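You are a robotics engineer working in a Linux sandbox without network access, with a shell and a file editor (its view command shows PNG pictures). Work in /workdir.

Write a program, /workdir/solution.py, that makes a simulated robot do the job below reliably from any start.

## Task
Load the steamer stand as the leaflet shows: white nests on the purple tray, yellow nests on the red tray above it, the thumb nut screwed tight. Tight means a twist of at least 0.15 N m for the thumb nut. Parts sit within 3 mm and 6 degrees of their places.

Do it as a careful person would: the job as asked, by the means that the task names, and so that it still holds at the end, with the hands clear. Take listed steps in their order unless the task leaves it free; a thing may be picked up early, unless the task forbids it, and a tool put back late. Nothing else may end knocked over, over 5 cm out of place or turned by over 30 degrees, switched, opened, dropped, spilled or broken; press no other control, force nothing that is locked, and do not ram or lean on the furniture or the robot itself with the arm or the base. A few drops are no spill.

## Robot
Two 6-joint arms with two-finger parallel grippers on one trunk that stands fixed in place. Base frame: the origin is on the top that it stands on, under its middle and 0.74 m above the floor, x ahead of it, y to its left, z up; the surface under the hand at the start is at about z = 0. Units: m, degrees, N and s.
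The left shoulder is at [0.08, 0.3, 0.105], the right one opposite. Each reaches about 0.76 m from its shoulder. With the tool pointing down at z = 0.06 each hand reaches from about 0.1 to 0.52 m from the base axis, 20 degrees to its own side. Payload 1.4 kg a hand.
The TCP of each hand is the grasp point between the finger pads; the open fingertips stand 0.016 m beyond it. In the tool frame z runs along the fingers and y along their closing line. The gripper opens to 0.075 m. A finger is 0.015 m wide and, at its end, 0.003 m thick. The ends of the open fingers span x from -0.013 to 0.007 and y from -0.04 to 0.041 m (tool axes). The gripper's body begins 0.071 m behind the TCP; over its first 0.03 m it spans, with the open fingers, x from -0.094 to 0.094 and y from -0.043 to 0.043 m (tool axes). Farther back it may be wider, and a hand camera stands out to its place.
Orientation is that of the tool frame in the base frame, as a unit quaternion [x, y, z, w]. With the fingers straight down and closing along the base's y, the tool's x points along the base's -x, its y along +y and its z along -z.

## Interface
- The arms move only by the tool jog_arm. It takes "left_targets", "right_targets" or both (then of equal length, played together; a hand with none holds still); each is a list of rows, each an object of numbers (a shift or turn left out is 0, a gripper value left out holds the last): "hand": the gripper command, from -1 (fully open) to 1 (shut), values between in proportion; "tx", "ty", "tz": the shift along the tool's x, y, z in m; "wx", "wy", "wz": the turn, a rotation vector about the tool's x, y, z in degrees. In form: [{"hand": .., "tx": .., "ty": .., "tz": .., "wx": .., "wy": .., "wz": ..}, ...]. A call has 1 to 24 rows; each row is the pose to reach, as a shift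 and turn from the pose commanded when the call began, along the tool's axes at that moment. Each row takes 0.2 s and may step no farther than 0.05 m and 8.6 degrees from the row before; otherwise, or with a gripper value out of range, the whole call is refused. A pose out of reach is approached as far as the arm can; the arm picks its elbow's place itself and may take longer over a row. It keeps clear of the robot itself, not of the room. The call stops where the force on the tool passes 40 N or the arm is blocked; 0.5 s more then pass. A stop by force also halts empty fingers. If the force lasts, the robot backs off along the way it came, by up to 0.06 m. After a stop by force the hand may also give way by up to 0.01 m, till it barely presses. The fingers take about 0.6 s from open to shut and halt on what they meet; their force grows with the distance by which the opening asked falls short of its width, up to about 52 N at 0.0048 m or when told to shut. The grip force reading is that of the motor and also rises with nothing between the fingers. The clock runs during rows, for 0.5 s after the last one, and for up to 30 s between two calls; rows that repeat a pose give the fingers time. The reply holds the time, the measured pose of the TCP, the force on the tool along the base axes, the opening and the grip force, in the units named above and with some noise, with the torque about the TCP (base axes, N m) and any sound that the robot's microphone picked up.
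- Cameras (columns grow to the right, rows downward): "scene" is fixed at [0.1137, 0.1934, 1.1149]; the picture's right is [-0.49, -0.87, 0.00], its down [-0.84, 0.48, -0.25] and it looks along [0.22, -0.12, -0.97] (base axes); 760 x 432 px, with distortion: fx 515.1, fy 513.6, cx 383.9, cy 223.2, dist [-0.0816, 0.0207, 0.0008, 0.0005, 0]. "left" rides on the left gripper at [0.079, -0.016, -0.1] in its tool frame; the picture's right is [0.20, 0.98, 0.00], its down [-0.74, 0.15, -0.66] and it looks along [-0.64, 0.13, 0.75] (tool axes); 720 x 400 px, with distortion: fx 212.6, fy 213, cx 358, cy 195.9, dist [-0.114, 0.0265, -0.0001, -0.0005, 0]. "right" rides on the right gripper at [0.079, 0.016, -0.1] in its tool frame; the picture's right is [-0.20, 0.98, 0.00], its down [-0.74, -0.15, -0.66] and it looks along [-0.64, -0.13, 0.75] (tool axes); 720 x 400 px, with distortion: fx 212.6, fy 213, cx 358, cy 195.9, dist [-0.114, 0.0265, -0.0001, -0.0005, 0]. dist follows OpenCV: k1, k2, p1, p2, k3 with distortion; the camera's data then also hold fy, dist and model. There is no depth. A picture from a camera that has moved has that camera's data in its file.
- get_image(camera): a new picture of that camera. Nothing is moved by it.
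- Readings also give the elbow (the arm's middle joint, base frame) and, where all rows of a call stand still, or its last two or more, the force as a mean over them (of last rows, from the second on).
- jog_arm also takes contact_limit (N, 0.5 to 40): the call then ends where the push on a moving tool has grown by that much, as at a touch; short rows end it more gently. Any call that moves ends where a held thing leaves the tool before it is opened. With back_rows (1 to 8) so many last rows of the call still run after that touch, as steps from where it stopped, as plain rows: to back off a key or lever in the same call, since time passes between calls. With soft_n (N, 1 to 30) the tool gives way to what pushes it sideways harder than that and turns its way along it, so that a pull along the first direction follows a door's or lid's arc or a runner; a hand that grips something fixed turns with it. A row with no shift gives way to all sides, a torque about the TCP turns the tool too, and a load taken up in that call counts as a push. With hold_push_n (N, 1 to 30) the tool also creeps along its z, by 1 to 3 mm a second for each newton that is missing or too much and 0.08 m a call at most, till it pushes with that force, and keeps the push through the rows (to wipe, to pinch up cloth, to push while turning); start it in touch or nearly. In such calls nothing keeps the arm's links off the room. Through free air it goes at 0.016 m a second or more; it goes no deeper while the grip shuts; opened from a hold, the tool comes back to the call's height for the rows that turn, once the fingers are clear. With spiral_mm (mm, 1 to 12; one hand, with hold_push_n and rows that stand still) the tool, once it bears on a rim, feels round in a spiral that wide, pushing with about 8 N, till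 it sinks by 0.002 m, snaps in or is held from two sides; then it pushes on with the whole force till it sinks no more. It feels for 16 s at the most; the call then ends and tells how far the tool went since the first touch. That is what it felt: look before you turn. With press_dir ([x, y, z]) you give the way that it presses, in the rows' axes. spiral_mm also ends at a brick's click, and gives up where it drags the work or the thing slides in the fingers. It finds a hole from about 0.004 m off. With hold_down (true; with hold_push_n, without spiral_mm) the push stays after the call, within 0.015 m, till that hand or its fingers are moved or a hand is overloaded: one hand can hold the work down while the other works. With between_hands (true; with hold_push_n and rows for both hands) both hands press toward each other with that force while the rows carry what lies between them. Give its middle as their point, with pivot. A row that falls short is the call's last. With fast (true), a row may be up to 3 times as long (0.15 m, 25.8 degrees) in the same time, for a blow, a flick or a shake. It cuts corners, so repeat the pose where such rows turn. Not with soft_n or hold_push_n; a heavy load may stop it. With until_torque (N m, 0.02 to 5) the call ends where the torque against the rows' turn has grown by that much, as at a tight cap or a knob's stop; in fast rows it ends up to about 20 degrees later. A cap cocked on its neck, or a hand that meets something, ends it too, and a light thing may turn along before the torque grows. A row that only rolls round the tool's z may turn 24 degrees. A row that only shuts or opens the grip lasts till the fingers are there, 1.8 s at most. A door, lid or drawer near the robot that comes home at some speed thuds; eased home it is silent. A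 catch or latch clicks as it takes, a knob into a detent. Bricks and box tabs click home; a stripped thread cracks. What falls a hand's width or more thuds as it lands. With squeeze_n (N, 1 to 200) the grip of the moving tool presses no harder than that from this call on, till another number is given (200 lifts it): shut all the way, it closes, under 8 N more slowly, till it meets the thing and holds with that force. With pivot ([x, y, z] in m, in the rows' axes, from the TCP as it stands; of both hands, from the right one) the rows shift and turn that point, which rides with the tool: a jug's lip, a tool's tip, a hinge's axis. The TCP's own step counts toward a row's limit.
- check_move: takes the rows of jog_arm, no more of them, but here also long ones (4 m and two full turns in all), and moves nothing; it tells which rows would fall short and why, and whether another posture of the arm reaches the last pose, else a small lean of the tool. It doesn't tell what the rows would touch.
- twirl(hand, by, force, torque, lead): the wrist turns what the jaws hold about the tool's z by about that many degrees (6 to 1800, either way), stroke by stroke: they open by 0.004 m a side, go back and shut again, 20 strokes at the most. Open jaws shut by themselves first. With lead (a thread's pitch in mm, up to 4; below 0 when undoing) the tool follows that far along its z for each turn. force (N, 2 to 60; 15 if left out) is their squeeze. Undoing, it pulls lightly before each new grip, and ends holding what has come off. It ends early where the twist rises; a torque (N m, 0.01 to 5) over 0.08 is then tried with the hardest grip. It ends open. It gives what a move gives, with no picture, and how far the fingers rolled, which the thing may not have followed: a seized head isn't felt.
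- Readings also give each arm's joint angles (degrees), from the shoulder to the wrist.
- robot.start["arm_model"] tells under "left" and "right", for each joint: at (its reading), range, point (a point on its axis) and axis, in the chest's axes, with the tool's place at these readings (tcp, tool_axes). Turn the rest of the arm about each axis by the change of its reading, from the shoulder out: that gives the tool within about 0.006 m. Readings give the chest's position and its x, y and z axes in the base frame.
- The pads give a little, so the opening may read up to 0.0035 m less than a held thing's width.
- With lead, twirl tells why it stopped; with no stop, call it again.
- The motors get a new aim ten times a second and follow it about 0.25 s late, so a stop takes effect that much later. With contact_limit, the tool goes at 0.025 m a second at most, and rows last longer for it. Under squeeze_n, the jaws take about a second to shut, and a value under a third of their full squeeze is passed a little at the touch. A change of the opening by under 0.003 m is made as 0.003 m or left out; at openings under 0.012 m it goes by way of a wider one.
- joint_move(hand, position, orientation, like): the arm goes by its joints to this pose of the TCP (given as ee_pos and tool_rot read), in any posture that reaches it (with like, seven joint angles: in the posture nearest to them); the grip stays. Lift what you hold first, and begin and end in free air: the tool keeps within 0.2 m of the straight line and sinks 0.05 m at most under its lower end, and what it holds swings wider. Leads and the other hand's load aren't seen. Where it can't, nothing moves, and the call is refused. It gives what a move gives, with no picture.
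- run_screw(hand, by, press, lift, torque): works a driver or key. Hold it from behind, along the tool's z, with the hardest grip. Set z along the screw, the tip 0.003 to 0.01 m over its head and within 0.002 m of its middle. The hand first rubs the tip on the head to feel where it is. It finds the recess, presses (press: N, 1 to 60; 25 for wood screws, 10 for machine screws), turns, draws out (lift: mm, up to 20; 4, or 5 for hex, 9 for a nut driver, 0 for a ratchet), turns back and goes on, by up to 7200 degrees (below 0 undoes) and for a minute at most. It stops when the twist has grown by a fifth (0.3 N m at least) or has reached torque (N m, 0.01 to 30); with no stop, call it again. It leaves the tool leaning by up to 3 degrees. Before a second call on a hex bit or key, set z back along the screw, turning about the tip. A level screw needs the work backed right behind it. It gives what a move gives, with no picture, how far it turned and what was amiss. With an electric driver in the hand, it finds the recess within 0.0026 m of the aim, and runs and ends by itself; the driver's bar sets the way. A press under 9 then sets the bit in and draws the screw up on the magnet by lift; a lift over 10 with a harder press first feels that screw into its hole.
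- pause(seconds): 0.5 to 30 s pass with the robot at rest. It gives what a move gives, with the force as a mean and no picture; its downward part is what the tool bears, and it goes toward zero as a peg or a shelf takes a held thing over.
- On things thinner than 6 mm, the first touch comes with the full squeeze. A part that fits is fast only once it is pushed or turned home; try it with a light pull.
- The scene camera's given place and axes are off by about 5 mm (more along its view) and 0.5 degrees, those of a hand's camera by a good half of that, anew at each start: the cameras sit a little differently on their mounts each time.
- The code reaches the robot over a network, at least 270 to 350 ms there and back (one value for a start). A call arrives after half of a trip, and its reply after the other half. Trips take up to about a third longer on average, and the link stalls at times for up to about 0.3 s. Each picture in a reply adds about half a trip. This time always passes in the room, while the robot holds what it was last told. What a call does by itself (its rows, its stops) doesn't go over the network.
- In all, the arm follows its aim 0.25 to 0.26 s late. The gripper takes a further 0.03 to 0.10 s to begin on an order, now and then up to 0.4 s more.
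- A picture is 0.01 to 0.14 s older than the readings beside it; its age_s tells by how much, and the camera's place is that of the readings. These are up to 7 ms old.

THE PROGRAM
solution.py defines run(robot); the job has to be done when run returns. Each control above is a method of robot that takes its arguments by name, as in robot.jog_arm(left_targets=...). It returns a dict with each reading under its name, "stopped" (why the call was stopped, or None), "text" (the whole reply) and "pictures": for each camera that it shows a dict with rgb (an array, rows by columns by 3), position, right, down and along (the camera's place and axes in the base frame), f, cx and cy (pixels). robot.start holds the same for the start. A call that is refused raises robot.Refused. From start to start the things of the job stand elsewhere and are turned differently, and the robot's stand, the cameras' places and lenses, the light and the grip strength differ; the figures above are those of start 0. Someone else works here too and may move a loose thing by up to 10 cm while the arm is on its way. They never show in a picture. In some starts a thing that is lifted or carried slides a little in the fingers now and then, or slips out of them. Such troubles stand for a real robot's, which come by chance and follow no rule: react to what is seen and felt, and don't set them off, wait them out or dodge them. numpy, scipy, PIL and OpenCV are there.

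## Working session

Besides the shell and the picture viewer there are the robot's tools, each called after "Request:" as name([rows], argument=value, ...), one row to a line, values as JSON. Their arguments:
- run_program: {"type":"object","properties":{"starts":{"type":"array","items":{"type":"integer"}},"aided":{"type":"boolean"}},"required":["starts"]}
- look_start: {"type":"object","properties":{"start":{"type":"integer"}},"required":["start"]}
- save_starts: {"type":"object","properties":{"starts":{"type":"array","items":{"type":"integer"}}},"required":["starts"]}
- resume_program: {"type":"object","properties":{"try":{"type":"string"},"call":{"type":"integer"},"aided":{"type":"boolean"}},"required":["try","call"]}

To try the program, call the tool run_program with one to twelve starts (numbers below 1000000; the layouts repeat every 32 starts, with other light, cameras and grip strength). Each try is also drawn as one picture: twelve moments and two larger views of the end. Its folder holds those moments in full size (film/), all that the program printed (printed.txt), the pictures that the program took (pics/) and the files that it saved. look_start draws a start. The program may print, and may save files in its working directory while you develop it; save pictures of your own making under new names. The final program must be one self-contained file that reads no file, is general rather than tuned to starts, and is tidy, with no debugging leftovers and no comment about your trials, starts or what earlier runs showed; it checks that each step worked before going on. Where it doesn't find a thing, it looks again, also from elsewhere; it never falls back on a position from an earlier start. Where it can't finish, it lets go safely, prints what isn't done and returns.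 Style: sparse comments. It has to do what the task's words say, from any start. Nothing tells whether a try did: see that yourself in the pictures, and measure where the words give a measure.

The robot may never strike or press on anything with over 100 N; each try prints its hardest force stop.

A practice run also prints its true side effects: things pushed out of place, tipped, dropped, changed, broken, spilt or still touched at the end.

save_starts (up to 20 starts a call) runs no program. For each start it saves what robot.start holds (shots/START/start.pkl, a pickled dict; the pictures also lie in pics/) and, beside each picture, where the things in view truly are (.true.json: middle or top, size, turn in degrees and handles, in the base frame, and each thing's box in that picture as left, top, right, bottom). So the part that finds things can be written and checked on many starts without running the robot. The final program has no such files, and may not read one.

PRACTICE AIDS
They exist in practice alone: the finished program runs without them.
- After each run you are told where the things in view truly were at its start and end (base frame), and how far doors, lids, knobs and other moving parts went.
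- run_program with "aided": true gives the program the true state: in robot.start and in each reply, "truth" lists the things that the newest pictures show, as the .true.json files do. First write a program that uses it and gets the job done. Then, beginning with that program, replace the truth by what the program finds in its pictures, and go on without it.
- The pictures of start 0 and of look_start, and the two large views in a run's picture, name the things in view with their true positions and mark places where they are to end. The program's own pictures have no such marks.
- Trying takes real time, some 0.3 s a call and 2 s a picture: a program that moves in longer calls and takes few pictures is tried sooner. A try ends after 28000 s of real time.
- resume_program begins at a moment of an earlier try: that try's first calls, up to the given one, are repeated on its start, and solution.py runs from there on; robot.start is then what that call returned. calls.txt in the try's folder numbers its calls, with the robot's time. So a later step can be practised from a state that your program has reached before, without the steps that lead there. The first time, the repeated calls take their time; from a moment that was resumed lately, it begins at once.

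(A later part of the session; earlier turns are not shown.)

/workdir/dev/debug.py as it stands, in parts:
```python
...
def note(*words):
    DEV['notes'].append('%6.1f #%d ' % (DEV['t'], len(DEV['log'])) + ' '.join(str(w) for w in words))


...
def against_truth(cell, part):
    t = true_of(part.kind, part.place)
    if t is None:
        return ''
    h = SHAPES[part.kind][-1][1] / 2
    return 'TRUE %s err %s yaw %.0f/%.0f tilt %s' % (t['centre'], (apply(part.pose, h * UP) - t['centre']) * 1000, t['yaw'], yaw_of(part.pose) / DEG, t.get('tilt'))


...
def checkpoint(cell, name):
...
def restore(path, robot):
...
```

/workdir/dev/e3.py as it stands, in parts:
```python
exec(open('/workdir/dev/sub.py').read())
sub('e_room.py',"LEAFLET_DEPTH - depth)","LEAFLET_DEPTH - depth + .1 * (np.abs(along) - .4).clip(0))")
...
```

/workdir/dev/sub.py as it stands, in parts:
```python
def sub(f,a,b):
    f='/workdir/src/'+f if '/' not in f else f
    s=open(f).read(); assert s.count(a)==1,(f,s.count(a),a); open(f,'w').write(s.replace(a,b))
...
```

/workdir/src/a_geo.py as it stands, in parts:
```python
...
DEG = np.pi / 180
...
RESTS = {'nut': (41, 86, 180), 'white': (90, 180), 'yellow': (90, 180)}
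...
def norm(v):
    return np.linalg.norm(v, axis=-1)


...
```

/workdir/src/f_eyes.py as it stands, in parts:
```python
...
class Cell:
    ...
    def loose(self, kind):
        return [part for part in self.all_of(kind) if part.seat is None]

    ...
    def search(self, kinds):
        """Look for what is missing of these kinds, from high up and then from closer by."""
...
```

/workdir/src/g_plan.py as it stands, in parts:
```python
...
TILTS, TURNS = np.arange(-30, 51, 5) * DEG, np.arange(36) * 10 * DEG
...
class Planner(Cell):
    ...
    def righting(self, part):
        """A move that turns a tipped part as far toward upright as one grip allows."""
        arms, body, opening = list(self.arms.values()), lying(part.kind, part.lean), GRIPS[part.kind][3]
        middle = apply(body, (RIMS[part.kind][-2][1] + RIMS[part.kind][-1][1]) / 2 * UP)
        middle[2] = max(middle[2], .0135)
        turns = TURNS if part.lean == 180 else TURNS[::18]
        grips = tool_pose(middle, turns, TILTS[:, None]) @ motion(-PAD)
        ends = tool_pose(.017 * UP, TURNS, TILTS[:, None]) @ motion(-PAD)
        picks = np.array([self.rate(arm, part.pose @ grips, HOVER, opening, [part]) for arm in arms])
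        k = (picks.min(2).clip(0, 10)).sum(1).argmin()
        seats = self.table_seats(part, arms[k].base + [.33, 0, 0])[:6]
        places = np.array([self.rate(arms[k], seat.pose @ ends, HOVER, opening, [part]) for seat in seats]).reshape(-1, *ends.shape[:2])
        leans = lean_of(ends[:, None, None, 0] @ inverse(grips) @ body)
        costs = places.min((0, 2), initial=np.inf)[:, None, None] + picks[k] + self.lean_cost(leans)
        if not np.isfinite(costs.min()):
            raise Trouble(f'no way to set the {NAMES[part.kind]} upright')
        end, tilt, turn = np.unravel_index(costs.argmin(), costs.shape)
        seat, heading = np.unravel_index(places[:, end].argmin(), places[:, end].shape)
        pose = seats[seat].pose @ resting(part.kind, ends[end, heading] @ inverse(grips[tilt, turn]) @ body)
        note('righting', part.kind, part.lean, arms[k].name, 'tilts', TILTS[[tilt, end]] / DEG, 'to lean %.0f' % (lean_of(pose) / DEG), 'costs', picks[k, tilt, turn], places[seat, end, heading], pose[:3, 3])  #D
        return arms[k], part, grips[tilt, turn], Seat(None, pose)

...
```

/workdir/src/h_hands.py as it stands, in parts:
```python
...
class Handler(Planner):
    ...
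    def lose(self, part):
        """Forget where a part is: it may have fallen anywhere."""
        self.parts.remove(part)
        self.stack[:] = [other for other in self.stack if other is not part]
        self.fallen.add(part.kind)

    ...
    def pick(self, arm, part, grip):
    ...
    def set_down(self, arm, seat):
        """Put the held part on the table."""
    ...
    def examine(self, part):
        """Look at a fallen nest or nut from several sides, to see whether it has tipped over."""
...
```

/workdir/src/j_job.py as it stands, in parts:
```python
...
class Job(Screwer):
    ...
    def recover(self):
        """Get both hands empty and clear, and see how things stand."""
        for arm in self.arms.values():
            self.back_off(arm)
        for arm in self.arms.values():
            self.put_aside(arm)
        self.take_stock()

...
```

```bash
cd /workdir && cat src/h_hands.py
```

```text
# ---------------------------------------------------------------- picking and placing

SEARCH = .0013 * np.sqrt(np.arange(8))[:, None] * polar(2.4 * np.arange(8))
# How far a small part and a tray are expected to shift and turn in the fingers; LEVEL keeps the height.
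PLAY = np.array([.0001, .003, .002, .2 * DEG, .2 * DEG, .001])
TRAY_PLAY = np.array([.003, .003, .003, 4 * DEG, 4 * DEG, .1])
LEVEL = np.array([1, 1, .025, 1, 1, 1])


class Moved(Trouble):
    """A part is not where it was."""


class Unseen(Trouble):
    """A part does not show where it should."""


class Handler(Planner):
    """Picking up, carrying and setting down."""

    def lose(self, part):
        """Forget where a part is: it may have fallen anywhere."""
        self.parts.remove(part)
        self.stack[:] = [other for other in self.stack if other is not part]
        self.fallen.add(part.kind)

    def confirm(self, arm, part, within):
        """Measure the part with the hand's camera; it must be within so much of where it was.

        It may be hidden from this view if one of the last few showed it.
        """
        view = self.look(arm)
        off = self.measure(view, part)
        if off is None and self.looks > part.last_seen + 3:
            raise Unseen(f'the {NAMES[part.kind]} is not to be seen')
        if off is not None and off > within:
            raise Moved(f'the {NAMES[part.kind]} has moved')
        return view

    def posture(self, arm, goal):
        q, reached = arm.solve(goal, margin=DEG)
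        if not reached:
            raise OutOfReach(f'the {arm.name} arm cannot reach there')
        return q

    def approach(self, arm, part, offset, width=None):
        """Bring the tool to `offset` from the part, with a look at it before the last stretch."""
        self.park(self.other(arm))
        self.travel(arm, self.posture(arm, part.pose @ offset), width, short=.07)
        view = self.look(arm)
        if self.in_sight(view, part, .35) and (self.measure(view, part) or 0) > .02:
            raise Moved(f'the {NAMES[part.kind]} has moved')
        self.travel(arm, self.posture(arm, part.pose @ offset), width)
        return self.confirm(arm, part, .02)

    def hold_fit(self, arm, view, spread, swivels=(0,), slides=(0,)):
        """The best fit of the held part from guesses that have swivelled (degrees) and slid down."""
        part, tool = arm.load, view.pose @ inverse(arm.lens())
        guesses = [raised(tool @ motion(PAD, [0, swivel * DEG, 0]) @ motion(-PAD) @ part.held, -slide)
                   for swivel in swivels for slide in slides]
        fits = [view.fit(part.kind, guess, spread, (5, 3, 2, 2), self.covers(part)) for guess in guesses]
        return max(fits, key=lambda fit: fit.found - 3 * min(fits.index(fit), 2))

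    def accept_hold(self, arm, fit):
        part = arm.load
        change = twist(inverse(arm.hold) @ fit.pose)  #D
        note('hold', part.kind, [fit.found], fit.sought, change[:3] * 1000, change[3:] / DEG)  #D
        if fit.good(.57 if part.kind == 'nut' else .5, 20):
            arm.hold = fit.pose
            self.update()
            note('   held', against_truth(self, part), 'lean %.1f' % (lean_of(part.pose) / DEG), 'pad', apply(inverse(part.held), PAD) * 1000)  #D
        return arm.hold is fit.pose

    def find_hold(self, arm, view):
        """Measure how the part lies in the hand, where it may slide down or swivel. Gives whether it is there."""
        part = arm.load
        spread = TRAY_PLAY if part.is_tray else PLAY
        fit = self.hold_fit(arm, view, spread, slides=(0, .004, .008))
        if part.radius == NEST_R and (inverse(arm.hold) @ fit.pose)[2, 3] > .001:
            # Seen from above, a nest's height is doubtful, and it cannot have slid upward.
            fit = self.hold_fit(arm, view, PLAY * LEVEL)
        if not fit.good(.65):
            swivels = [angle for angle in range(-40, 41, 8 if part.is_tray else 4) if abs(angle) > 4]
            swivelled = self.hold_fit(arm, view, spread, swivels, (0, .006))
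            if swivelled.good(.62) and swivelled.found > fit.found + .25 * swivelled.sought:
                fit = swivelled
        if self.accept_hold(arm, fit):
            return True
        return fit.sought < 30 if part.is_tray else abs(arm.width - 2 * part.radius) < .0035

    def check_hold(self, arm, view):
        if not self.find_hold(arm, view):
            raise Trouble(f'the {NAMES[arm.load.kind]} is not seen in the hand')

    def pick(self, arm, part, grip):
        _, width, squeeze, opening = GRIPS[part.kind]
        try:
            self.approach(arm, part, raised(grip, HOVER), opening)
        except Unseen:
            self.parts.remove(part)
            self.false_alarms.append((part.kind, part.place))
            raise
        arm.glide(raised(part.pose @ grip, .018))
        self.confirm(arm, part, .006)
        arm.glide(part.pose @ grip)
        self.confirm(arm, part, .004)
        arm.settle(part.pose @ grip, PAD, (.0015, .0012, 2 * DEG), tries=4)
        for _ in range(3):
            arm.grip(0, squeeze)
            if arm.width < width + .002:
                break
        note('gripped', part.kind, 'width %.1f' % (arm.width * 1000), arm.reply[arm.name + '_grip_force'])  #D
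        if abs(arm.width - width) > .005:
            raise Trouble(f'the fingers missed the {NAMES[part.kind]}')
        if not part.is_tray and part.lean % 180 == 0:
            part.pose = part.pose @ upright(np.zeros(3), heading_of(arm.tool()) - yaw_of(part.pose))
        if part.lean:
            part.pose, part.lean = part.pose @ lying(part.kind, part.lean), 0
        held = inverse(arm.tool()) @ part.pose
        held[1, 3] -= apply(held, GRIPS[part.kind][0] * UP)[1]
        arm.load, arm.hold, part.mark, part.stray, part.last_seen = part, inverse(arm.lens()) @ held, None, False, -np.inf
        if not part.is_tray:
            # The fingers have shifted the part a little, and only now is its height known.
            self.accept_hold(arm, self.hold_fit(arm, self.look(arm), PLAY * [4, 1, 1, .5, .5, 1] * LEVEL))
        arm.glide(raised(arm.tool(), HOVER - .005))
        self.check_hold(arm, self.look(arm))

    def best_turn(self, arm, seat):
        """The turn on its seat at which the held part is best set down."""
        part = arm.load
        turns = upright(np.zeros(3), TURNS[::9] if part.is_tray and seat.base else np.arange(0, 360, 5) * DEG)
        costs = self.place_costs(arm, part.kind, seat, turns @ inverse(part.held))
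        if not np.isfinite(costs.min()):
            raise Trouble(f'the {NAMES[part.kind]} cannot be set down from this grip')
        return turns[costs.argmin()]

    def let_go(self, arm, rise):
        part = arm.load
        self.update()
        arm.grip(GRIPS[part.kind][1] + .009)
        arm.load, part.held = None, None
        arm.glide(raised(arm.tool(), rise))

    def lower(self, arm, seat):
        """Lower the held part with the shoulder alone, until it rests. Gives how far over its seat that is."""
        part = arm.load
        for _ in range(3):
            arm.glide_shoulder(arm.lowered(arm.q, part.held[:3, 3], seat.height - .0015)[1])
            self.update()
            if part.place[2] < seat.height + .0012:
                break
        note('lowered', (part.place - seat.pose[:3, 3]) * 1000, arm.reply[arm.name + '_ft_force'])  #D
        return part.place[2] - seat.height

    def start_on_stud(self, arm, goal):
        """Line the held part up with the stud and lower it. Gives whether it went over the tip."""
        part = arm.load
        arm.settle(goal, part.held[:3, 3], (.0005, .001, 2 * DEG), hovering=True)
        arm.glide_shoulder(arm.lowered(arm.q, part.held[:3, 3], STUD_Z - .009)[1])
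        self.check_hold(arm, self.look(arm))
        note('on stud', (part.place - (goal @ part.held)[:3, 3]) * 1000, arm.reply[arm.name + '_ft_force'])  #D
        return part.place[2] < STUD_Z - .0035 and lean_of(part.pose) < 9 * DEG

    def set_down(self, arm, seat):
        """Put the held part on the table."""
        part = arm.load
        spot_pose = seat.pose @ self.best_turn(arm, seat)
        self.park(self.other(arm))
        self.travel(arm, self.posture(arm, raised(spot_pose @ inverse(part.held), HOVER)))
        self.find_hold(arm, self.look(arm))
        arm.glide(raised(spot_pose @ inverse(part.held), .008))
        rests_high = self.lower(arm, seat) > .004
        self.let_go(arm, HOVER)
        if lean_of(spot_pose) > DEG:
            self.fallen.add(part.kind)
            part.pose, part.stray = upright(apply(part.pose, .01 * UP) * [1, 1, 0]), True
        else:
            part.pose, part.stray = upright(part.place * [1, 1, rests_high], yaw_of(part.pose)), rests_high
            self.confirm(arm, part, .02)

    def examine(self, part):
        """Look at a fallen nest or nut from several sides, to see whether it has tipped over."""
        arm = min(self.arms.values(), key=lambda arm: norm(part.place - arm.base))
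        self.park(self.other(arm))
        views, spread = [], np.array([.002, .002, .001, DEG, DEG, 10 * DEG])
        for _ in range(3):
            sides = [bearing_of(view.pose[:3, 3] - part.place) for view in views]
            views += filter(None, [self.look_from_new_side(arm, part.place + .01 * UP, sides, 1)])

        def trial(lean, yaw):
            shape = (part.kind, lean) if lean else part.kind
            place = np.median([view.snap(shape, upright(part.place, yaw))[:3, 3] for view in views], 0)
            fits = [view.fit(shape, upright(place, yaw), spread, (4, 3, 2, 2), self.covers(part)) for view in views]
            turn = np.mean([wrap(yaw_of(view.pose @ fit.pose) - yaw) for view, fit in zip(views, fits)])
            return sum(fit.found for fit in fits) / (20 + sum(fit.sought for fit in fits)), lean, upright(place, yaw + turn)

        if views:
            trials = [trial(lean, yaw) for lean in (0, *RESTS[part.kind]) for yaw in (TURNS[::3] if lean % 180 else [0.])]
            share, lean, pose = max(trials, key=lambda trial: trial[0] - .03 * bool(trial[1]))
            note('EXAMINE', part.kind, {l: '%.2f' % max(t[0] for t in trials if t[1] == l) for l in (0, *RESTS[part.kind])}, lean, pose[:3, 3], 'yaw %.0f' % (yaw_of(pose) / DEG), against_truth(self, part))  #D
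            DEV.setdefault('exams', []).append((part.kind, part.place, [(v.q, v.pose, v.rgb.astype(np.uint8), v.clear, v.focal, v.middle, v.bend) for v in views], true_of(part.kind, part.place), self.covers(part)))  #D
            if lean and share > .5:
                print(f'the {NAMES[part.kind]} has tipped over')
                part.pose, part.lean, part.stray, part.mark = pose, lean, False, None

    def seat_nest(self, arm, seat):
        nest, tray = arm.load, seat.base
        turn = self.best_turn(arm, seat)

        def goal(aside):
            return motion(aside) @ seat.pose @ turn @ inverse(nest.held)

        tray.mark = None
        self.check_hold(arm, self.approach(arm, tray, inverse(tray.pose) @ goal((seat.lift - .005) * UP)))
        for aside in 1.2 * SEARCH[[0, 0, 1, 2, 3, 4]]:
            arm.hover(goal(aside), .011)
            self.check_hold(arm, self.confirm(arm, tray, .006))
            arm.settle(goal(aside), nest.held[:3, 3], (.0005, .001, 2 * DEG), hovering=True)
            if self.lower(arm, seat) < .002 and norm((nest.place - seat.pose[:3, 3])[:2]) < .0018 + norm(aside):
                break
        else:
            raise Trouble(f'the {NAMES[nest.kind]} does not go into its ring')
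        self.let_go(arm, .035)
        nest.seat = seat
        self.stack.append(nest)
        if not self.settled(self.confirm(arm, tray, .01), nest):
            self.inspect(arm, [nest], 0)

    def settled(self, view, nest):
        """Whether the view tells if a nest is in its ring. If it is out, it counts as loose again."""
        spread = np.array([.004, .004, .0003, .5 * DEG, .5 * DEG, .001])
        fit = view.fit(nest.kind, nest.pose, spread, (6, 4, 2, 2), self.covers(nest))
        if not fit.good(.58):
            fit = view.fit(nest.kind, view.snap(nest.kind, nest.pose, .016), spread, (4, 3, 2, 2), self.covers(nest))
        seen = view.pose @ fit.pose
        off = norm((seen - nest.pose)[:2, 3])
        note('NEST', fit.found, fit.sought, (seen - nest.pose)[:3, 3] * 1000, 'lean %.1f' % (lean_of(seen) / DEG), against_truth(self, nest), against_truth(self, self.top()))  #D
        if not (fit.good(.58, 38) and off < .0027 or fit.good(.7, 50) and off > .0035):
            return False
        if off > .003:
            print(f'a {NAMES[nest.kind]} is out of its ring')
            self.stack.remove(nest)
            nest.pose, nest.seat, nest.stray = seen, None, True
        return True

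    def inspect(self, arm, nests, least=2):
        """Look down on the top tray, at least so many times, until each of these nests has been made out."""
        tray, sides = self.top(), []
        self.park(self.other(arm))
        for turn in range(10):
            if len(sides) >= least and not nests:
                return
            target = nests[turn % len(nests)] if nests and (sides or not least) else tray
            view = self.look_from_new_side(arm, target.place + SHAPES[target.kind][-1][1] * UP, sides, 8)
            if view and self.measure(view, tray) is not None:
                sides.append(bearing_of(view.pose[:3, 3] - tray.place))
                nests = [nest for nest in nests if not self.settled(view, nest)]
        if not sides:
            raise Unseen(f'the {NAMES[tray.kind]} is not to be seen')
        for nest in nests:
            print(f'a {NAMES[nest.kind]} does not show in its ring')
            self.lose(nest)

    def look_from_new_side(self, arm, target, sides, steepness):
        """A close view from a bearing that differs from `sides`, the steeper the higher `steepness` is."""
        q = self.viewpoints(arm, target, .15, .24)
        if len(q):
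            rays = unit(arm.eye(q)[:, :3, 3] - target)
            new = np.abs(wrap(bearing_of(rays)[:, None] - np.array(sides), np.pi / 2)).min(1, initial=25 * DEG)
            merit = new / (25 * DEG) - .3 * np.abs(q - arm.q).max(1) + steepness * rays[:, 2]
            return self.look_from(arm, q[merit.argmax()])

    def study_stand(self, arm):
        """Measure the stand from several sides: the turn of its square post, or the nests on its top tray."""
        stand, sides, votes = self.top(), [], []
        stand.mark = None
        if stand.is_tray:
            return self.inspect(arm, [part for part in self.stack if part.seat.base is stand and part.kind != 'nut'])
        self.park(self.other(arm))
        for _ in range(6):
            view = self.look_from_new_side(arm, stand.place + .05 * UP, sides, -1)
            off = view and self.measure(view, stand)
            if off is None:
                continue
            if off > .008:
                sides, votes = [], []
            sides.append(bearing_of(view.pose[:3, 3] - stand.place))
            votes.append(post_votes(view, stand.place))
            note('votes', votes[-1].argmax(), '%.1f' % np.ptp(votes[-1]))  #D
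            if len(votes) == 3:
                stand.square = POST_YAWS[sum(votes).argmax()] - yaw_of(stand.pose)
                note('stand', against_truth(self, stand), 'square %.0f' % (stand.square / DEG))  #D
                return
        raise Unseen('the stand is not to be seen')

    def seat_tray(self, arm, seat):
        tray = arm.load
        turn = self.best_turn(arm, seat)

        def goal(height, yaw=0., aside=np.zeros(3)):
            return motion(aside) @ raised(seat.pose @ turn @ upright(np.zeros(3), yaw) @ inverse(tray.held), height - seat.height)

        def sinks_to(height, yaw=0.):
            arm.glide(goal(height, yaw), .03, free=False)
            self.check_hold(arm, self.look(arm))
            note('down', '%.3f' % height, '%.0f' % (yaw / DEG), twist(inverse(goal(height) @ tray.held) @ tray.pose) * np.repeat([1000, 1 / DEG], 3), arm.reply[arm.name + '_ft_force'], against_truth(self, seat.base))  #D
            return tray.place[2] < height + .004

        def turned():
            return wrap(yaw_of(tray.pose) - yaw_of(seat.pose @ turn))

        self.travel(arm, self.posture(arm, goal(STUD_Z + .012)))
        mark = seat.base.mark
        if (self.watch(self.other(arm), seat.base) or 0) > .015:
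            raise Moved('the stand has moved')
        seat.base.mark = mark
        for aside in 1.5 * SEARCH[:5]:
            self.check_hold(arm, self.look(arm))
            arm.hover(goal(STUD_Z - .001, 0, aside), .009)
            if self.start_on_stud(arm, goal(STUD_Z - .001, 0, aside)):
                break
        else:
            raise Trouble(f'the {NAMES[tray.kind]} does not go over the stud')
        if not any(sinks_to(POST_Z - .012, yaw * DEG) or tray.place[2] < POST_Z - .004
                   for yaw in (0, 4, -4, 9, -9, 15, -15, 22, -22)):
            raise Trouble(f'the {NAMES[tray.kind]} does not go onto the post')
        entry, stops = turned(), []
        for way in (7 * DEG, -7 * DEG):
            sinks_to(POST_Z - .018, entry + way)
            stops.append(turned())
        yaw = np.mean(stops)
        for height in np.linspace(POST_Z - .018, seat.height, 3)[1:]:
            if not any(sinks_to(height - .001, yaw + wiggle * DEG) for wiggle in (0, 3, -3, 0)):
                raise Trouble(f'the {NAMES[tray.kind]} sticks on the post')
        self.let_go(arm, STUD_Z - seat.height - .02)
        seat.offset, tray.seat, seat.base.mark = seat.offset @ turn @ upright(np.zeros(3), yaw), seat, None
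        self.stack.append(tray)
        tray.pose = seat.pose
        self.confirm(arm, tray, .02)
```

```bash
cd /workdir && cat src/j_job.py dev/debug.py dev/x11.py dev/build.py; ls dev runs | head -300 | tr '\n' ' '
```

```text
# ---------------------------------------------------------------- the job

ORDER = ('purple', 'white', 'red', 'yellow', 'nut')


class Job(Screwer):
    """The steps in the leaflet's order, each tried again when it goes wrong."""

    def __init__(self, robot):
        super().__init__(robot)
        self.ready = self.tight = self.checked = False
        self.calibrations = 0

    def left_to_do(self):
        return [kind for kind in ORDER if sum(part.kind == kind for part in self.stack) < WANTED[kind]]

    def still_holds(self, arm):
        part = arm.load
        if part is not None and arm.width < GRIPS[part.kind][1] - .005:
            print(f'the {NAMES[part.kind]} has slipped out of the hand')
            self.lose(part)
            arm.load = None
        return arm.load is not None

    def back_off(self, arm):
        """After a trouble, draw the hand up from whatever it is near."""
        if arm.adrift:
            arm.call('pause', seconds=1.)
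            arm.aim = arm.q.copy()
        self.update()
        holds, here = self.still_holds(arm), arm.tool()
        rise = .04 * (here[2, 3] < .19 and self.room.clearance(arm, arm.q[None])[0] < .02)
        if holds and arm.load.is_tray and norm((here[:3, 3] - self.top().place)[:2]) < .03:
            rise = STUD_Z + .012 - arm.load.place[2]
        if not holds and arm.width < WIDE_OPEN - .02:
            arm.grip(arm.width + .012)
        if arm.own_gap(arm.q, arm.hand()) < .02:
            out = polar(heading_of(here))
            out *= np.sign(out @ (here[:3, 3] - arm.base))
            arm.send(arm.line(motion(.025 * out + .02 * UP) @ here, 6)[1:] + arm.aim - arm.q)
        if arm.adrift:
            arm.find_aim()
        if rise > .003:
            try:
                arm.glide(raised(arm.tool(), rise), .04, free=False)
            except OutOfReach:
                arm.glide_shoulder(arm.lowered(arm.q, np.zeros(3), here[2, 3] + rise)[1])

    def recover(self):
        """Get both hands empty and clear, and see how things stand."""
        for arm in self.arms.values():
            self.back_off(arm)
        for arm in self.arms.values():
            self.put_aside(arm)
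        self.take_stock()

    def put_aside(self, arm):
        part = arm.load
        if part is None:
            return
        self.find_hold(arm, self.look(arm))
        seats, grips = self.table_seats(part, part.home), upright(np.zeros(3), TURNS) @ inverse(part.held)
        if part.kind in RIMS:
            seats += [Seat(None, seat.pose @ resting(part.kind, part.pose)) for seat in seats]
        for seat in seats:
            if np.isfinite(self.place_costs(arm, part.kind, seat, grips).min()):
                return self.set_down(arm, seat)
        raise Trouble(f'there is no place to put the {NAMES[part.kind]} down')

    def get_ready(self):
        """Find the parts and calibrate both arms on the trays, which must stay put meanwhile."""
        self.survey.clear()
        self.parts.clear()
        self.search(LARGE)
        for arm in self.arms.values():
            self.calibrate(arm)
        self.take_stock()
        note('misses', len(self.survey.marks), (self.survey.misses() * 1000).round(1))  #D
        self.calibrations += 1
        faults = len(self.survey.marks) - len(LARGE) + (self.survey.misses() > .005).sum()
        if faults > self.calibrations // 3:
            raise Moved('something has moved while the arms were calibrated')
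        self.ready = True

    def next_move(self, kind):
        for part in self.parts:
            if part.lean:
                return self.righting(part)
        return kind in ('purple', 'red') and self.make_room() or self.plan(kind)

    def choose(self, kind):
        self.search(['stand', kind])
        for part in self.parts:
            if part.stray and part.kind in RESTS:
                self.examine(part)
        for _ in range(4):
            arm, part, grip, seat = self.next_move(kind)
            if seat.base and part.is_tray:
                self.study_stand(arm)
                if self.left_to_do()[0] != kind:
                    raise Trouble('a nest is out of its ring')
                arm, part, grip, seat = self.plan(kind)
            try:
                part.home = part.place * [1, 1, 0]
                self.pick(arm, part, grip)
                return arm, seat
            except (Moved, OutOfReach):
                if arm.load is not None:
                    raise
                self.back_off(arm)
        raise Trouble(f'the {NAMES[kind]} keeps moving')

    def carry(self):
        """Bring the next part to its seat, or to where the other hand can take it."""
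        arm, seat = self.choose(self.left_to_do()[0])
        if seat.base is None:
            self.set_down(arm, seat)
        elif arm.load.is_tray:
            self.seat_tray(arm, seat)
        else:
            put = self.seat_nut if arm.load.kind == 'nut' else self.seat_nest
            try:
                put(arm, seat)
            except Moved:
                self.back_off(arm)
                if arm.load is not None:
                    put(arm, seat)

    def check(self):
        """Look over the finished stand once more, and take the hands away."""
        self.study_stand(min(self.arms.values(), key=lambda arm: norm(arm.tool()[:3, 3] - self.top().place)))
        for arm in self.arms.values():
            self.park(arm)
        self.checked = not self.left_to_do()

    def work(self):
        troubles = 0
        for _ in range(70):
            try:
                if troubles:
                    self.recover()
                elif not self.ready:
                    self.rise()
                if not self.ready:
                    self.get_ready()
                elif self.left_to_do():
                    self.carry()
                elif not self.tight:
                    self.tighten()
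                else:
                    self.check()
                troubles = 0
                self.mishaps.clear()
                checkpoint(self, '%02d' % (len(self.stack) + self.tight))  #D
            except (Trouble, np.linalg.LinAlgError) as trouble:
                print(trouble)
                note('TROUBLE', trouble, traceback.format_exc().splitlines()[-7:-2:2])  #D
                troubles += 1
                self.mishaps += [(arm, arm.q) for arm in self.arms.values()] * (not isinstance(trouble, Moved))
            if self.checked or troubles == 8:
                return

    def give_up(self):
        """Put down what is held and take the hands away, as far as that can be done."""
        for arm in self.arms.values():
            for step in (self.back_off, self.put_aside, self.park):
                try:
                    step(arm)
                except Trouble as trouble:
                    print(trouble)
        undone = [f'the {NAMES[kind]} is not in place' for kind in self.left_to_do()]
        undone += ['the thumb nut is not tight'] * (not self.tight)
        print('Not done: ' + ('; '.join(undone) or 'the last look at the stand'))


def run(robot):
    job = Job(robot)
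    try:
        job.work()
    finally:
        if job.checked:
            print('The stand is loaded and the thumb nut is tight.')
        else:
            job.give_up()


# ---- development only
import pickle, time, os, sys, traceback
np.set_printoptions(suppress=True, linewidth=200, precision=2)
DEV = {'truth': {}, 'log': [], 'notes': [], 'moves': [], 't': 0.}
TRUE_NAMES = {'white': 'white n', 'yellow': 'yellow n', 'nut': 'thumb', 'stand': 'steamer stand', 'purple': 'purple l', 'red': 'red l'}


def note(*words):
    DEV['notes'].append('%6.1f #%d ' % (DEV['t'], len(DEV['log'])) + ' '.join(str(w) for w in words))


def true_of(kind, place):
    L = [t for t in DEV['truth'].get('now', []) if t['name'].startswith(TRUE_NAMES[kind])]
    return min(L, key=lambda t: norm(np.array(t['centre'])[:2] - place[:2])) if L else None


def against_truth(cell, part):
    t = true_of(part.kind, part.place)
    if t is None:
        return ''
    h = SHAPES[part.kind][-1][1] / 2
    return 'TRUE %s err %s yaw %.0f/%.0f tilt %s' % (t['centre'], (apply(part.pose, h * UP) - t['centre']) * 1000, t['yaw'], yaw_of(part.pose) / DEG, t.get('tilt'))


class Spy:
    def __init__(self, robot):
        self.inner, self.start, self.Refused = robot, robot.start, robot.Refused

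    def __getattr__(self, name):
        if name.startswith('__') or name == 'inner':

        def call(**k):
            r = getattr(self.inner, name)(**k)
            DEV['t'] = r.get('t', DEV['t'])
            if r.get('truth'):
                DEV['truth']['now'] = r['truth']
            slim = dict(r)
            if r.get('pictures'):
                slim['pictures'] = {c: {**p, 'rgb': cv2.imencode('.png', p['rgb'])[1]} for c, p in r['pictures'].items()}
            DEV['log'].append((name, k, slim))
            extra = {a: b for a, b in r.items() if not a.startswith(('left_', 'right_', 'chest', 'left joints', 'right joints')) and a not in ('text', 'truth', 'pictures', 't', 'taken') and b}
            if extra:
                note('  !', name, extra)
            return r
        return call


def checkpoint(cell, name):
    robots = cell.robot
    cell.robot = None
    for arm in cell.arms.values():
        arm.robot = None
    pickle.dump(dump_state(cell), open('state_%s.pkl' % name, 'wb'))
    cell.robot = robots
    for arm in cell.arms.values():
        arm.robot = robots
    note('CHECKPOINT', name, 'after call', len(DEV['log']))


class Keeper(pickle.Pickler):
    def reducer_override(self, obj):
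        if isinstance(obj, type) and globals().get(obj.__name__) is obj and obj.__name__ in KEPT:
            return (eval, ('__import__("builtins").KEPT_CLASSES["%s"]' % obj.__name__,))
        return NotImplemented


KEPT = ('Screwer', 'Planner', 'Handler', 'Seat', 'Arm', 'Cell', 'Job', 'Part', 'Mark', 'Survey', 'Room', 'View', 'Fit')


def dump_state(cell):
    import io
    f = io.BytesIO()
    Keeper(f).dump(cell)
    return f.getvalue()


def restore(path, robot):
    import builtins
    builtins.KEPT_CLASSES = {k: globals().get(k) for k in KEPT}
    cell = pickle.loads(pickle.load(open(path, 'rb')))
    cell.robot = robot
    for arm in cell.arms.values():
        arm.robot = robot
    for part in cell.parts:
        part.lean = getattr(part, 'lean', 0)
    return cell


def spied(body):
    def run(robot):
        spy = Spy(robot)
        try:
            body(spy)
        except BaseException:
            note(traceback.format_exc())
            print(traceback.format_exc()[-200:])
        open('notes.txt', 'w').write('\n'.join(DEV['notes']) + '\n')
        pickle.dump(DEV['moves'], open('moves.pkl', 'wb'))
        pickle.dump(DEV.get('exams', []), open('exams.pkl', 'wb'))
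        pickle.dump((robot.start, DEV['log']), open('log.pkl', 'wb'))
    return run
RESUME = '/workdir/runs/027_start201/state_05.pkl'


def run(robot):
    job = restore(RESUME, robot)
    job.work()
    print('checked', job.checked)
import glob,sys,re
src=''.join(open(f).read() for f in sorted(glob.glob('/workdir/src/[a-y]_*.py')))
if sys.argv[1]=='final':
    src=''.join(l for l in src.splitlines(True) if not l.rstrip().endswith('#D'))
else:
    src+=open('/workdir/dev/debug.py').read()
    if sys.argv[1]!='dev': src+='\n\n'+open(sys.argv[1]).read()
    src+='\n\nrun = spied(run)\n'
open('/workdir/solution.py','w').write(src); compile(src,'solution.py','exec')
dev: a1.py a2.py a3.py a4.py a5.py a6.py a7.py a8.py a9.py b1.py b2.py b3.py b4.py b5.py b6.py b7.py b8.py base.py build.py cov.pkl debug.py e1.py e2.py e3.py fits_020_start0.pkl fits_020_start1.pkl fits_020_start10.pkl fits_020_start15.pkl fits_020_start2.pkl fits_020_start21.pkl fits_020_start4.pkl fits_020_start5.pkl fits_020_start6.pkl fits_020_start7.pkl fits_020_start8.pkl fits_020_start9.pkl h1.py h2.py h2_white,nut.pkl h2_yellow.pkl h3.py h4.py holds kin.py lib.py m1.png m2.png m3.png m4.png mont.py n.sh nut_020_start1.pkl nut_020_start10.pkl nut_020_start15.pkl nut_020_start2.pkl nut_020_start6.pkl nut_020_start7.pkl nut_020_start8.pkl nut_020_start9.pkl o1.txt ov.py pics.py r1.py replay.py score.py stocks.pkl sub.py t1.py t10.py t11.py t12.py t13.py t14.py t2.pkl t2.py t3.py t4.pkl t4.py t5.py t6.py t7.py t8.pkl t8.py t9.py tab.py trayfit0.py u1.py u2.py u3.py u4.py u5.py u6.py u7.py u8.py v1.py v2.py v3.py views.pkl vis0.py w1.pkl w1.py w2.py w3.py x1.py x10.py x11.py x2.py x3.py x4.py x5.py y1.py y2.py y3.py y4.pkl y4.py y5.py y6.py y7.py y8.py z1.py z2.py z3.py z4.py z5.py z6.py  runs: 002_start1 004_start20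 005_start20 006_start3 007_start3 008_start15 008_start27 008_start3 008_start30 009_start25 010_start14 010_start3 011_start14 011_start20 011_start27 011_start3 012_start14 012_start27 012_start3 012_start8 013_start15 013_start27 013_start3 013_start8 014_start27 015_start27 016_start27 017_start27 018_start27 019_start27 020_start0 020_start1 020_start10 020_start15 020_start2 020_start21 020_start4 020_start5 020_start6 020_start7 020_start8 020_start9 021_start10 025_start10 025_start110 025_start112 025_start120 025_start147 025_start150 025_start153 025_start23 025_start28 025_start4 025_start5 025_start6 026_start10 026_start110 026_start112 026_start120 026_start147 026_start150 026_start153 026_start23 026_start28 026_start4 026_start5 026_start6 027_start192 027_start193 027_start195 027_start199 027_start200 027_start201 027_start203 027_start204 027_start207 027_start210 027_start212 027_start223 028_start201 029_start226 029_start233 029_start237 029_start240 029_start241 029_start245 029_start246 029_start248 029_start250 029_start251 029_start253 029_start254 030_start226 030_start245 030_start258 030_start260 030_start263 030_start266 030_start269 030_start272 030_start275 030_start277 030_start281 030_start287 031_start288 031_start290 031_start291 031_start293 031_start299 031_start302 031_start307 031_start309 031_start313 031_start315 031_start317 031_start341 
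```

```bash
cd /workdir && cat dev/lib.py dev/score.py dev/pics.py | head -150; cat > dev/c1.py <<'E'
import glob, numpy as np
def load(d):
    ns={}
    src=''.join(open(f).read() for f in sorted(glob.glob(f'/workdir/{d}/[a-c]_*.py')))
    exec(src,ns); return ns
a,b=load('src'),load('src_031')
rng=np.random.default_rng(0)
for kind in ('stand','white','nut','purple','laden'):
    worst=0;dn=0
    for _ in range(200):
        eye=np.r_[rng.uniform(-.2,.2,2),rng.uniform(.06,.3)]
        pa,aa,ia=a['EDGES'][kind](eye); pb,ab,ib=b['EDGES'][kind](eye)
        d=np.linalg.norm(pa[:,None]-pb,axis=-1)
        worst=max(worst,(d.min(1)>1e-6).sum(),(d.min(0)>1e-6).sum()); dn=max(dn,abs(len(pa)-len(pb)))
        j=d.argmin(1); ok=d.min(1)<1e-6
        # image normals agree?
        ray=pa-eye
        n=np.cross(ray,aa)
        sa=np.sign((n*ia).sum(1)); sb=np.sign((np.cross(ray,ab[j])*ib[j]).sum(1))*np.sign((aa*ab[j]).sum(1))
        bad=(sa!=sb)[ok].sum()
        if bad: print(kind,'normal differs',bad,len(pa),eye.round(3))
    print(kind,worst,dn)
E
python dev/c1.py | tail -30
```

```text
import glob,pickle,json,sys,time
for f in sorted(glob.glob('/workdir/src/[a-y]_*.py')): exec(compile(open(f).read(),f,'exec'))
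exec(open('/workdir/dev/debug.py').read())
class Fake:
    def __init__(s,start): s.start=start
def overlay(view,curves,box=None,k=3,pad=12,flip=None):
    im=cv2.resize(view.rgb[...,::-1].clip(0,255).astype(np.uint8),None,fx=k,fy=k,interpolation=cv2.INTER_CUBIC)
    U=[view.pixels(P) for P in curves]
    for uv in U:
        for u in uv: cv2.circle(im,tuple(np.round((u+.5)*k-.5).astype(int).tolist()),1,(0,255,0),-1)
    if box is None: U=np.vstack(U); box=np.r_[U.min(0)-pad,U.max(0)+pad]
    b=(np.clip(box,0,2000)*k).astype(int); im=im[b[1]:b[3],b[0]:b[2]]
    return cv2.rotate(im,cv2.ROTATE_180) if view.name!='scene' and im.size else im
def sheet(ims,out='/workdir/dev/m1.png',cols=4,size=(400,300)):
    M=np.zeros((-(-len(ims)//cols)*size[1],cols*size[0],3),np.uint8)
    for n,im in enumerate(ims):
        if not im.size: continue
        s=min(size[0]/im.shape[1],size[1]/im.shape[0]); im=cv2.resize(im,(max(1,int(im.shape[1]*s)),max(1,int(im.shape[0]*s))),interpolation=cv2.INTER_AREA if s<1 else cv2.INTER_CUBIC)
        M[n//cols*size[1]:,n%cols*size[0]:][:im.shape[0],:im.shape[1]]=im
    cv2.imwrite(out,M)
def edgepts(view,edges,T): return apply(T,edges(apply(inverse(T),view.pose[:3,3]))[0])
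def loadviews(f='/workdir/dev/views.pkl'):
    for s,d,t,w in pickle.load(open(f,'rb')):
        v=View.__new__(View); v.__dict__=d; yield s,v,t,w
import pickle,glob,sys,numpy as np,re
# true end state from the logged truth (aided runs): each pocket's last seen nest
for d in sorted(glob.glob('/workdir/runs/%s_*'%sys.argv[1])):
    st,L=pickle.load(open(d+'/log.pkl','rb'))
    last={}
    for i,(n,k,r) in enumerate(L):
        T=r.get('truth') or []
        for tray,nest,z in (('purple l','white n',.047),('red l','yellow n',.097)):
            t=[x for x in T if x['name'].startswith(tray) and x['centre'][2]>.05 and x['centre'][2]<z+.012]
            if not t: continue
            t=t[0]; last[tray]=t
            for x in T:
                if x['name'].startswith(nest) and abs(x['centre'][2]-z)<.008 and np.hypot(*np.subtract(x['centre'],t['centre'])[:2])<.1:
                    a=np.radians(t['yaw']+np.arange(4)*90); P=np.array(t['centre'][:2])+.058*np.c_[np.cos(a),np.sin(a)]
                    dd=np.linalg.norm(P-x['centre'][:2],axis=1); last[nest,int(dd.argmin())]=(dd.min()*1000,(x['centre'][2]-z)*1000,x['tilt'],i+1)
        for x in T:
            if x['name'].startswith('thumb'): last['nut']=x
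    out=[]
    for nest in('white n','yellow n'):
        for j in range(4):
            v=last.get((nest,j)); out.append('MISSING' if v is None else ('%.0f'%v[0] if v[0]<2.6 and abs(v[1])<1.5 and v[2]<3 else 'BAD(%.1f z%.0f t%d #%d)'%v))
        out.append('|')
    N=open(d+'/notes.txt').read()
    print(d.split('/')[-1],' '.join(out),'tray tilts',[last.get(k,{}).get('tilt') for k in('purple l','red l')],'nut z',last['nut']['centre'][2],'stud tries',N.count('on stud'),'lowered',N.count('lowered'),'troubles',re.findall(r'(#\d+) TROUBLE',N))
import pickle,sys,cv2,numpy as np
# usage: pics.py run:call run:call ...   (call = #n of notes)
ims=[];L={}
for a in sys.argv[1:]:
    r,n=a.split(':')
    if r not in L: L[r]=pickle.load(open(f'/workdir/runs/{r}/log.pkl','rb'))[1]
    for n in n.split(','):
        name,k,rep=L[r][int(n)-1]
        cam=k['camera']; im=cv2.imdecode(rep['pictures'][cam]['rgb'],1)[...,::-1]
        if cam!='scene': im=cv2.rotate(im,cv2.ROTATE_180)[:,110:610]
        im=cv2.resize(im,(500,400)) if cam!='scene' else cv2.copyMakeBorder(cv2.resize(im,(500,284),interpolation=cv2.INTER_AREA),0,116,0,0,0)
        im=im.copy(); cv2.putText(im,f'{r} #{n}',(5,20),0,.6,(0,255,0),2); ims.append(im)
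while len(ims)%3: ims.append(0*ims[0])
cv2.imwrite('/workdir/dev/m1.png',np.vstack([np.hstack(ims[i:i+3]) for i in range(0,len(ims),3)]))
stand 0 0
white 0 0
nut 0 0
purple 0 0
laden 0 0
```

```bash
cd /workdir && cat > dev/x12.py <<'E'
RESUME = '/workdir/runs/031_start315/state_00.pkl'
KIND, TARGETS = 'nut', (80, 45)


def tip(job, part, target):
    job.lean_cost = lambda leans: .5 * np.abs(leans / DEG - target)
    arm, part, grip, seat = job.righting(part)
    del job.lean_cost
    job.pick(arm, part, grip)
    job.set_down(arm, seat)


def mend(job, kind):
    for _ in range(6):
        try:
            job.search([kind])
            for part in job.parts:
                if part.stray and part.kind in RESTS:
                    job.examine(part)
            tipped = [part for part in job.parts if part.lean]
            if not tipped:
                return
            arm, part, grip, seat = job.righting(tipped[0])
            job.pick(arm, part, grip)
            job.set_down(arm, seat)
        except Trouble as trouble:
            note('TROUBLE', trouble, traceback.format_exc().splitlines()[-7:-2:2])
            job.recover()


def run(robot):
    job = restore(RESUME, robot)
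    for target in TARGETS:
        part = job.loose(KIND)[0]
        note('==== TIP', target)
        part.stray = False
        tip(job, part, target)
        job.lose(part)
        job.recover()
        checkpoint(job, 'tipped%d' % target)
        mend(job, KIND)
        note('==== END', against_truth(job, job.loose(KIND)[0]))
E
python - <<'E'
exec(open('/workdir/dev/sub.py').read())
sub('g_plan.py',"turns = TURNS if part.lean == 180 else TURNS[::18]","turns = TURNS[::18] if part.lean % 180 else TURNS")
E
python dev/build.py dev/x12.py; grep -n "CHECKPOINT" runs/031_start315/notes.txt | head -3; cat dev/sub.py
```

```text
188: 322.2 #142 CHECKPOINT 00 after call 142
248: 417.3 #188 CHECKPOINT 01 after call 188
284: 471.0 #214 CHECKPOINT 02 after call 214
def sub(f,a,b):
    f='/workdir/src/'+f if '/' not in f else f
    s=open(f).read(); assert s.count(a)==1,(f,s.count(a),a); open(f,'w').write(s.replace(a,b))
def between(f,a,b,new):
    f='/workdir/src/'+f if '/' not in f else f
    s=open(f).read(); i=s.index(a); j=s.index(b,i) if b else len(s); open(f,'w').write(s[:i]+new+s[j:])
```

Request:
resume_program(try="031_start315", call=142, aided=true)

```text
start 315: the program ran to its end; ended at 342 s after 11 calls; force stops 0; side effects: ns knob is still touched; picture: runs/032_start315/film.png
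truly, at the start (base frame, m): steamer stand middle [0.268, 0.004, 0.074], turned -100.0 degrees; purple lined steaming tray middle [0.25, 0.238, 0.025], turned -71.0 degrees; white noodle nest middle [0.41, 0.001, 0.009], turned 83.0 degrees; white noodle nest middle [0.442, 0.096, 0.009], turned 136.0 degrees; white noodle nest middle [0.431, 0.208, 0.009], turned 162.0 degrees; white noodle nest middle [0.563, 0.257, 0.009], turned 157.0 degrees; red lined steaming tray middle [0.258, -0.37, 0.025], turned 158.0 degrees; yellow noodle nest middle [0.357, -0.172, 0.009], turned 79.0 degrees; yellow noodle nest middle [0.45, -0.184, 0.009], turned 136.0 degrees; yellow noodle nest middle [0.492, -0.292, 0.009], turned 16.0 degrees; yellow noodle nest middle [0.614, -0.381, 0.009], turned -8.0 degrees; thumb nut middle [0.234, -0.139, 0.012], turned -82.0 degrees; plunger cap middle [0.325, 0.41, 0.011], turned 90.0 degrees; plunger peg middle [0.325, 0.485, 0.053], turned 90.0 degrees; stiff dough ball middle [0.215, 0.445, 0.023], turned 90.0 degrees; pale plunger bar middle [0.435, 0.54, 0.008], turned -91.0 degrees
truly, at the end (base frame, m): steamer stand middle [0.268, 0.004, 0.074], turned -100.0 degrees; purple lined steaming tray middle [0.25, 0.238, 0.025], turned -71.0 degrees; white noodle nest middle [0.41, 0.001, 0.009], turned 83.0 degrees; white noodle nest middle [0.442, 0.096, 0.009], turned 136.0 degrees; white noodle nest middle [0.431, 0.208, 0.009], turned 162.0 degrees; white noodle nest middle [0.563, 0.257, 0.009], turned 157.0 degrees; red lined steaming tray middle [0.258, -0.37, 0.025], turned 158.0 degrees; yellow noodle nest middle [0.357, -0.172, 0.009], turned 79.0 degrees; yellow noodle nest middle [0.45, -0.184, 0.009], turned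 136.0 degrees; yellow noodle nest middle [0.492, -0.292, 0.009], turned 16.0 degrees; yellow noodle nest middle [0.614, -0.381, 0.009], turned -8.0 degrees; thumb nut middle [0.232, -0.141, 0.012], turned -82.0 degrees; stiff dough ball middle [0.215, 0.565, 0.023], turned 90.0 degrees; stiff dough ball middle [0.215, 0.505, 0.023], turned 90.0 degrees; stiff dough ball middle [0.215, 0.445, 0.023], turned 90.0 degrees; plunger peg middle [0.325, 0.485, 0.053], turned 90.0 degrees
d
    raise (Resisted if 'torque grew' in why else Trouble)(f'the {self.name} arm stopped: {why}')
<run_path>.Trouble: the right arm stopped: right hand out of reach, approached as far as the arm can
```

```bash
cd /workdir && cat runs/032_start315/notes.txt | cut -c1-250
```

```text
   0.0 #0 ==== TIP 80
   0.0 #0 righting nut 0 right tilts [ 50. -30.] to lean 80 costs 1.8260878485386738 3.2499258383976444 [ 0.42 -0.44  0.02]
   0.0 #0 travel right 122 gap 28.0
 329.4 #2 travel right 27 gap 26.2
 332.6 #4 match right nut 96 108 [ 1.16  0.49 -0.6 ] [ 0.08 -1.3   0.  ] True
 332.6 #4 measured right nut off 1.0 from 0.14 mark 3 TRUE [0.234, -0.139, 0.012] err [ 7.34  0.86 -0.08] yaw -82/-0 tilt 0
 335.3 #6 match right nut 89 123 [ 1.36 -0.38  0.63] [ 0.04 -1.42 -0.  ] True
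 335.3 #6 measured right nut off 1.4 from 0.14 mark 3 TRUE [0.234, -0.139, 0.012] err [7.61 0.61 0.06] yaw -82/0 tilt 0
 337.9 #8 match right nut 98 125 [-0.37 -0.64  0.63] [-0.23 -0.3  -0.  ] True
 337.9 #8 measured right nut off 0.7 from 0.13 mark 3 TRUE [0.234, -0.139, 0.012] err [7.45 0.31 0.22] yaw -82/0 tilt 0
 337.9 #8    settle [-0.05 -0.63 -0.35 -0.01 -0.1  -0.17]
 340.6 #9 gripped nut width 33.0 21.0
 340.6 #10 hold nut [49] 83 [ 0.84 -1.04  0.12] [ 0.01 -0.06  0.  ]
 340.6 #10    held TRUE [0.234, -0.139, 0.012] err [7.14 1.51 0.23] yaw -82/20 tilt 1 lean 0.1 pad [-0.09  1.04 16.7 ]
 342.1 #11   ! jog_arm {'right hand out of reach, approached as far as the arm can': "row 1 (row 1: the arm would meet the robot's body; short by 0.004 m and 1.0 degrees)"}
 342.1 #11 Traceback (most recent call last):
  File "solution.py", line 2326, in run
    body(spy)
    ~~~~^^^^^
  File "solution.py", line 2373, in run
    tip(job, part, target)
    ~~~^^^^^^^^^^^^^^^^^^^
  File "solution.py", line 2345, in tip
    job.pick(arm, part, grip)
    ~~~~~~~~^^^^^^^^^^^^^^^^^
  File "solution.py", line 1719, in pick
    arm.glide(raised(arm.tool(), HOVER - .005))
    ~~~~~~~~~^^^^^^^^^^^^^^^^^^^^^^^^^^^^^^^^^^
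  File "solution.py", line 386, in glide
    self.follow(self.line(goal), speed, width, free)
    ~~~~~~~~~~~^^^^^^^^^^^^^^^^^^^^^^^^^^^^^^^^^^^^^
  File "solution.py", line 364, in follow
    self.send(np.vstack([aims, aims[-1], self.ahead(Q[-1])]), width, **options)
    ~~~~~~~~~^^^^^^^^^^^^^^^^^^^^^^^^^^^^^^^^^^^^^^^^^^^^^^^^^^^^^^^^^^^^^^^^^^
  File "solution.py", line 331, in send
    raise (Resisted if 'torque grew' in why else Trouble)(f'the {self.name} arm stopped: {why}')
<run_path>.Trouble: the right arm stopped: right hand out of reach, approached as far as the arm can
```

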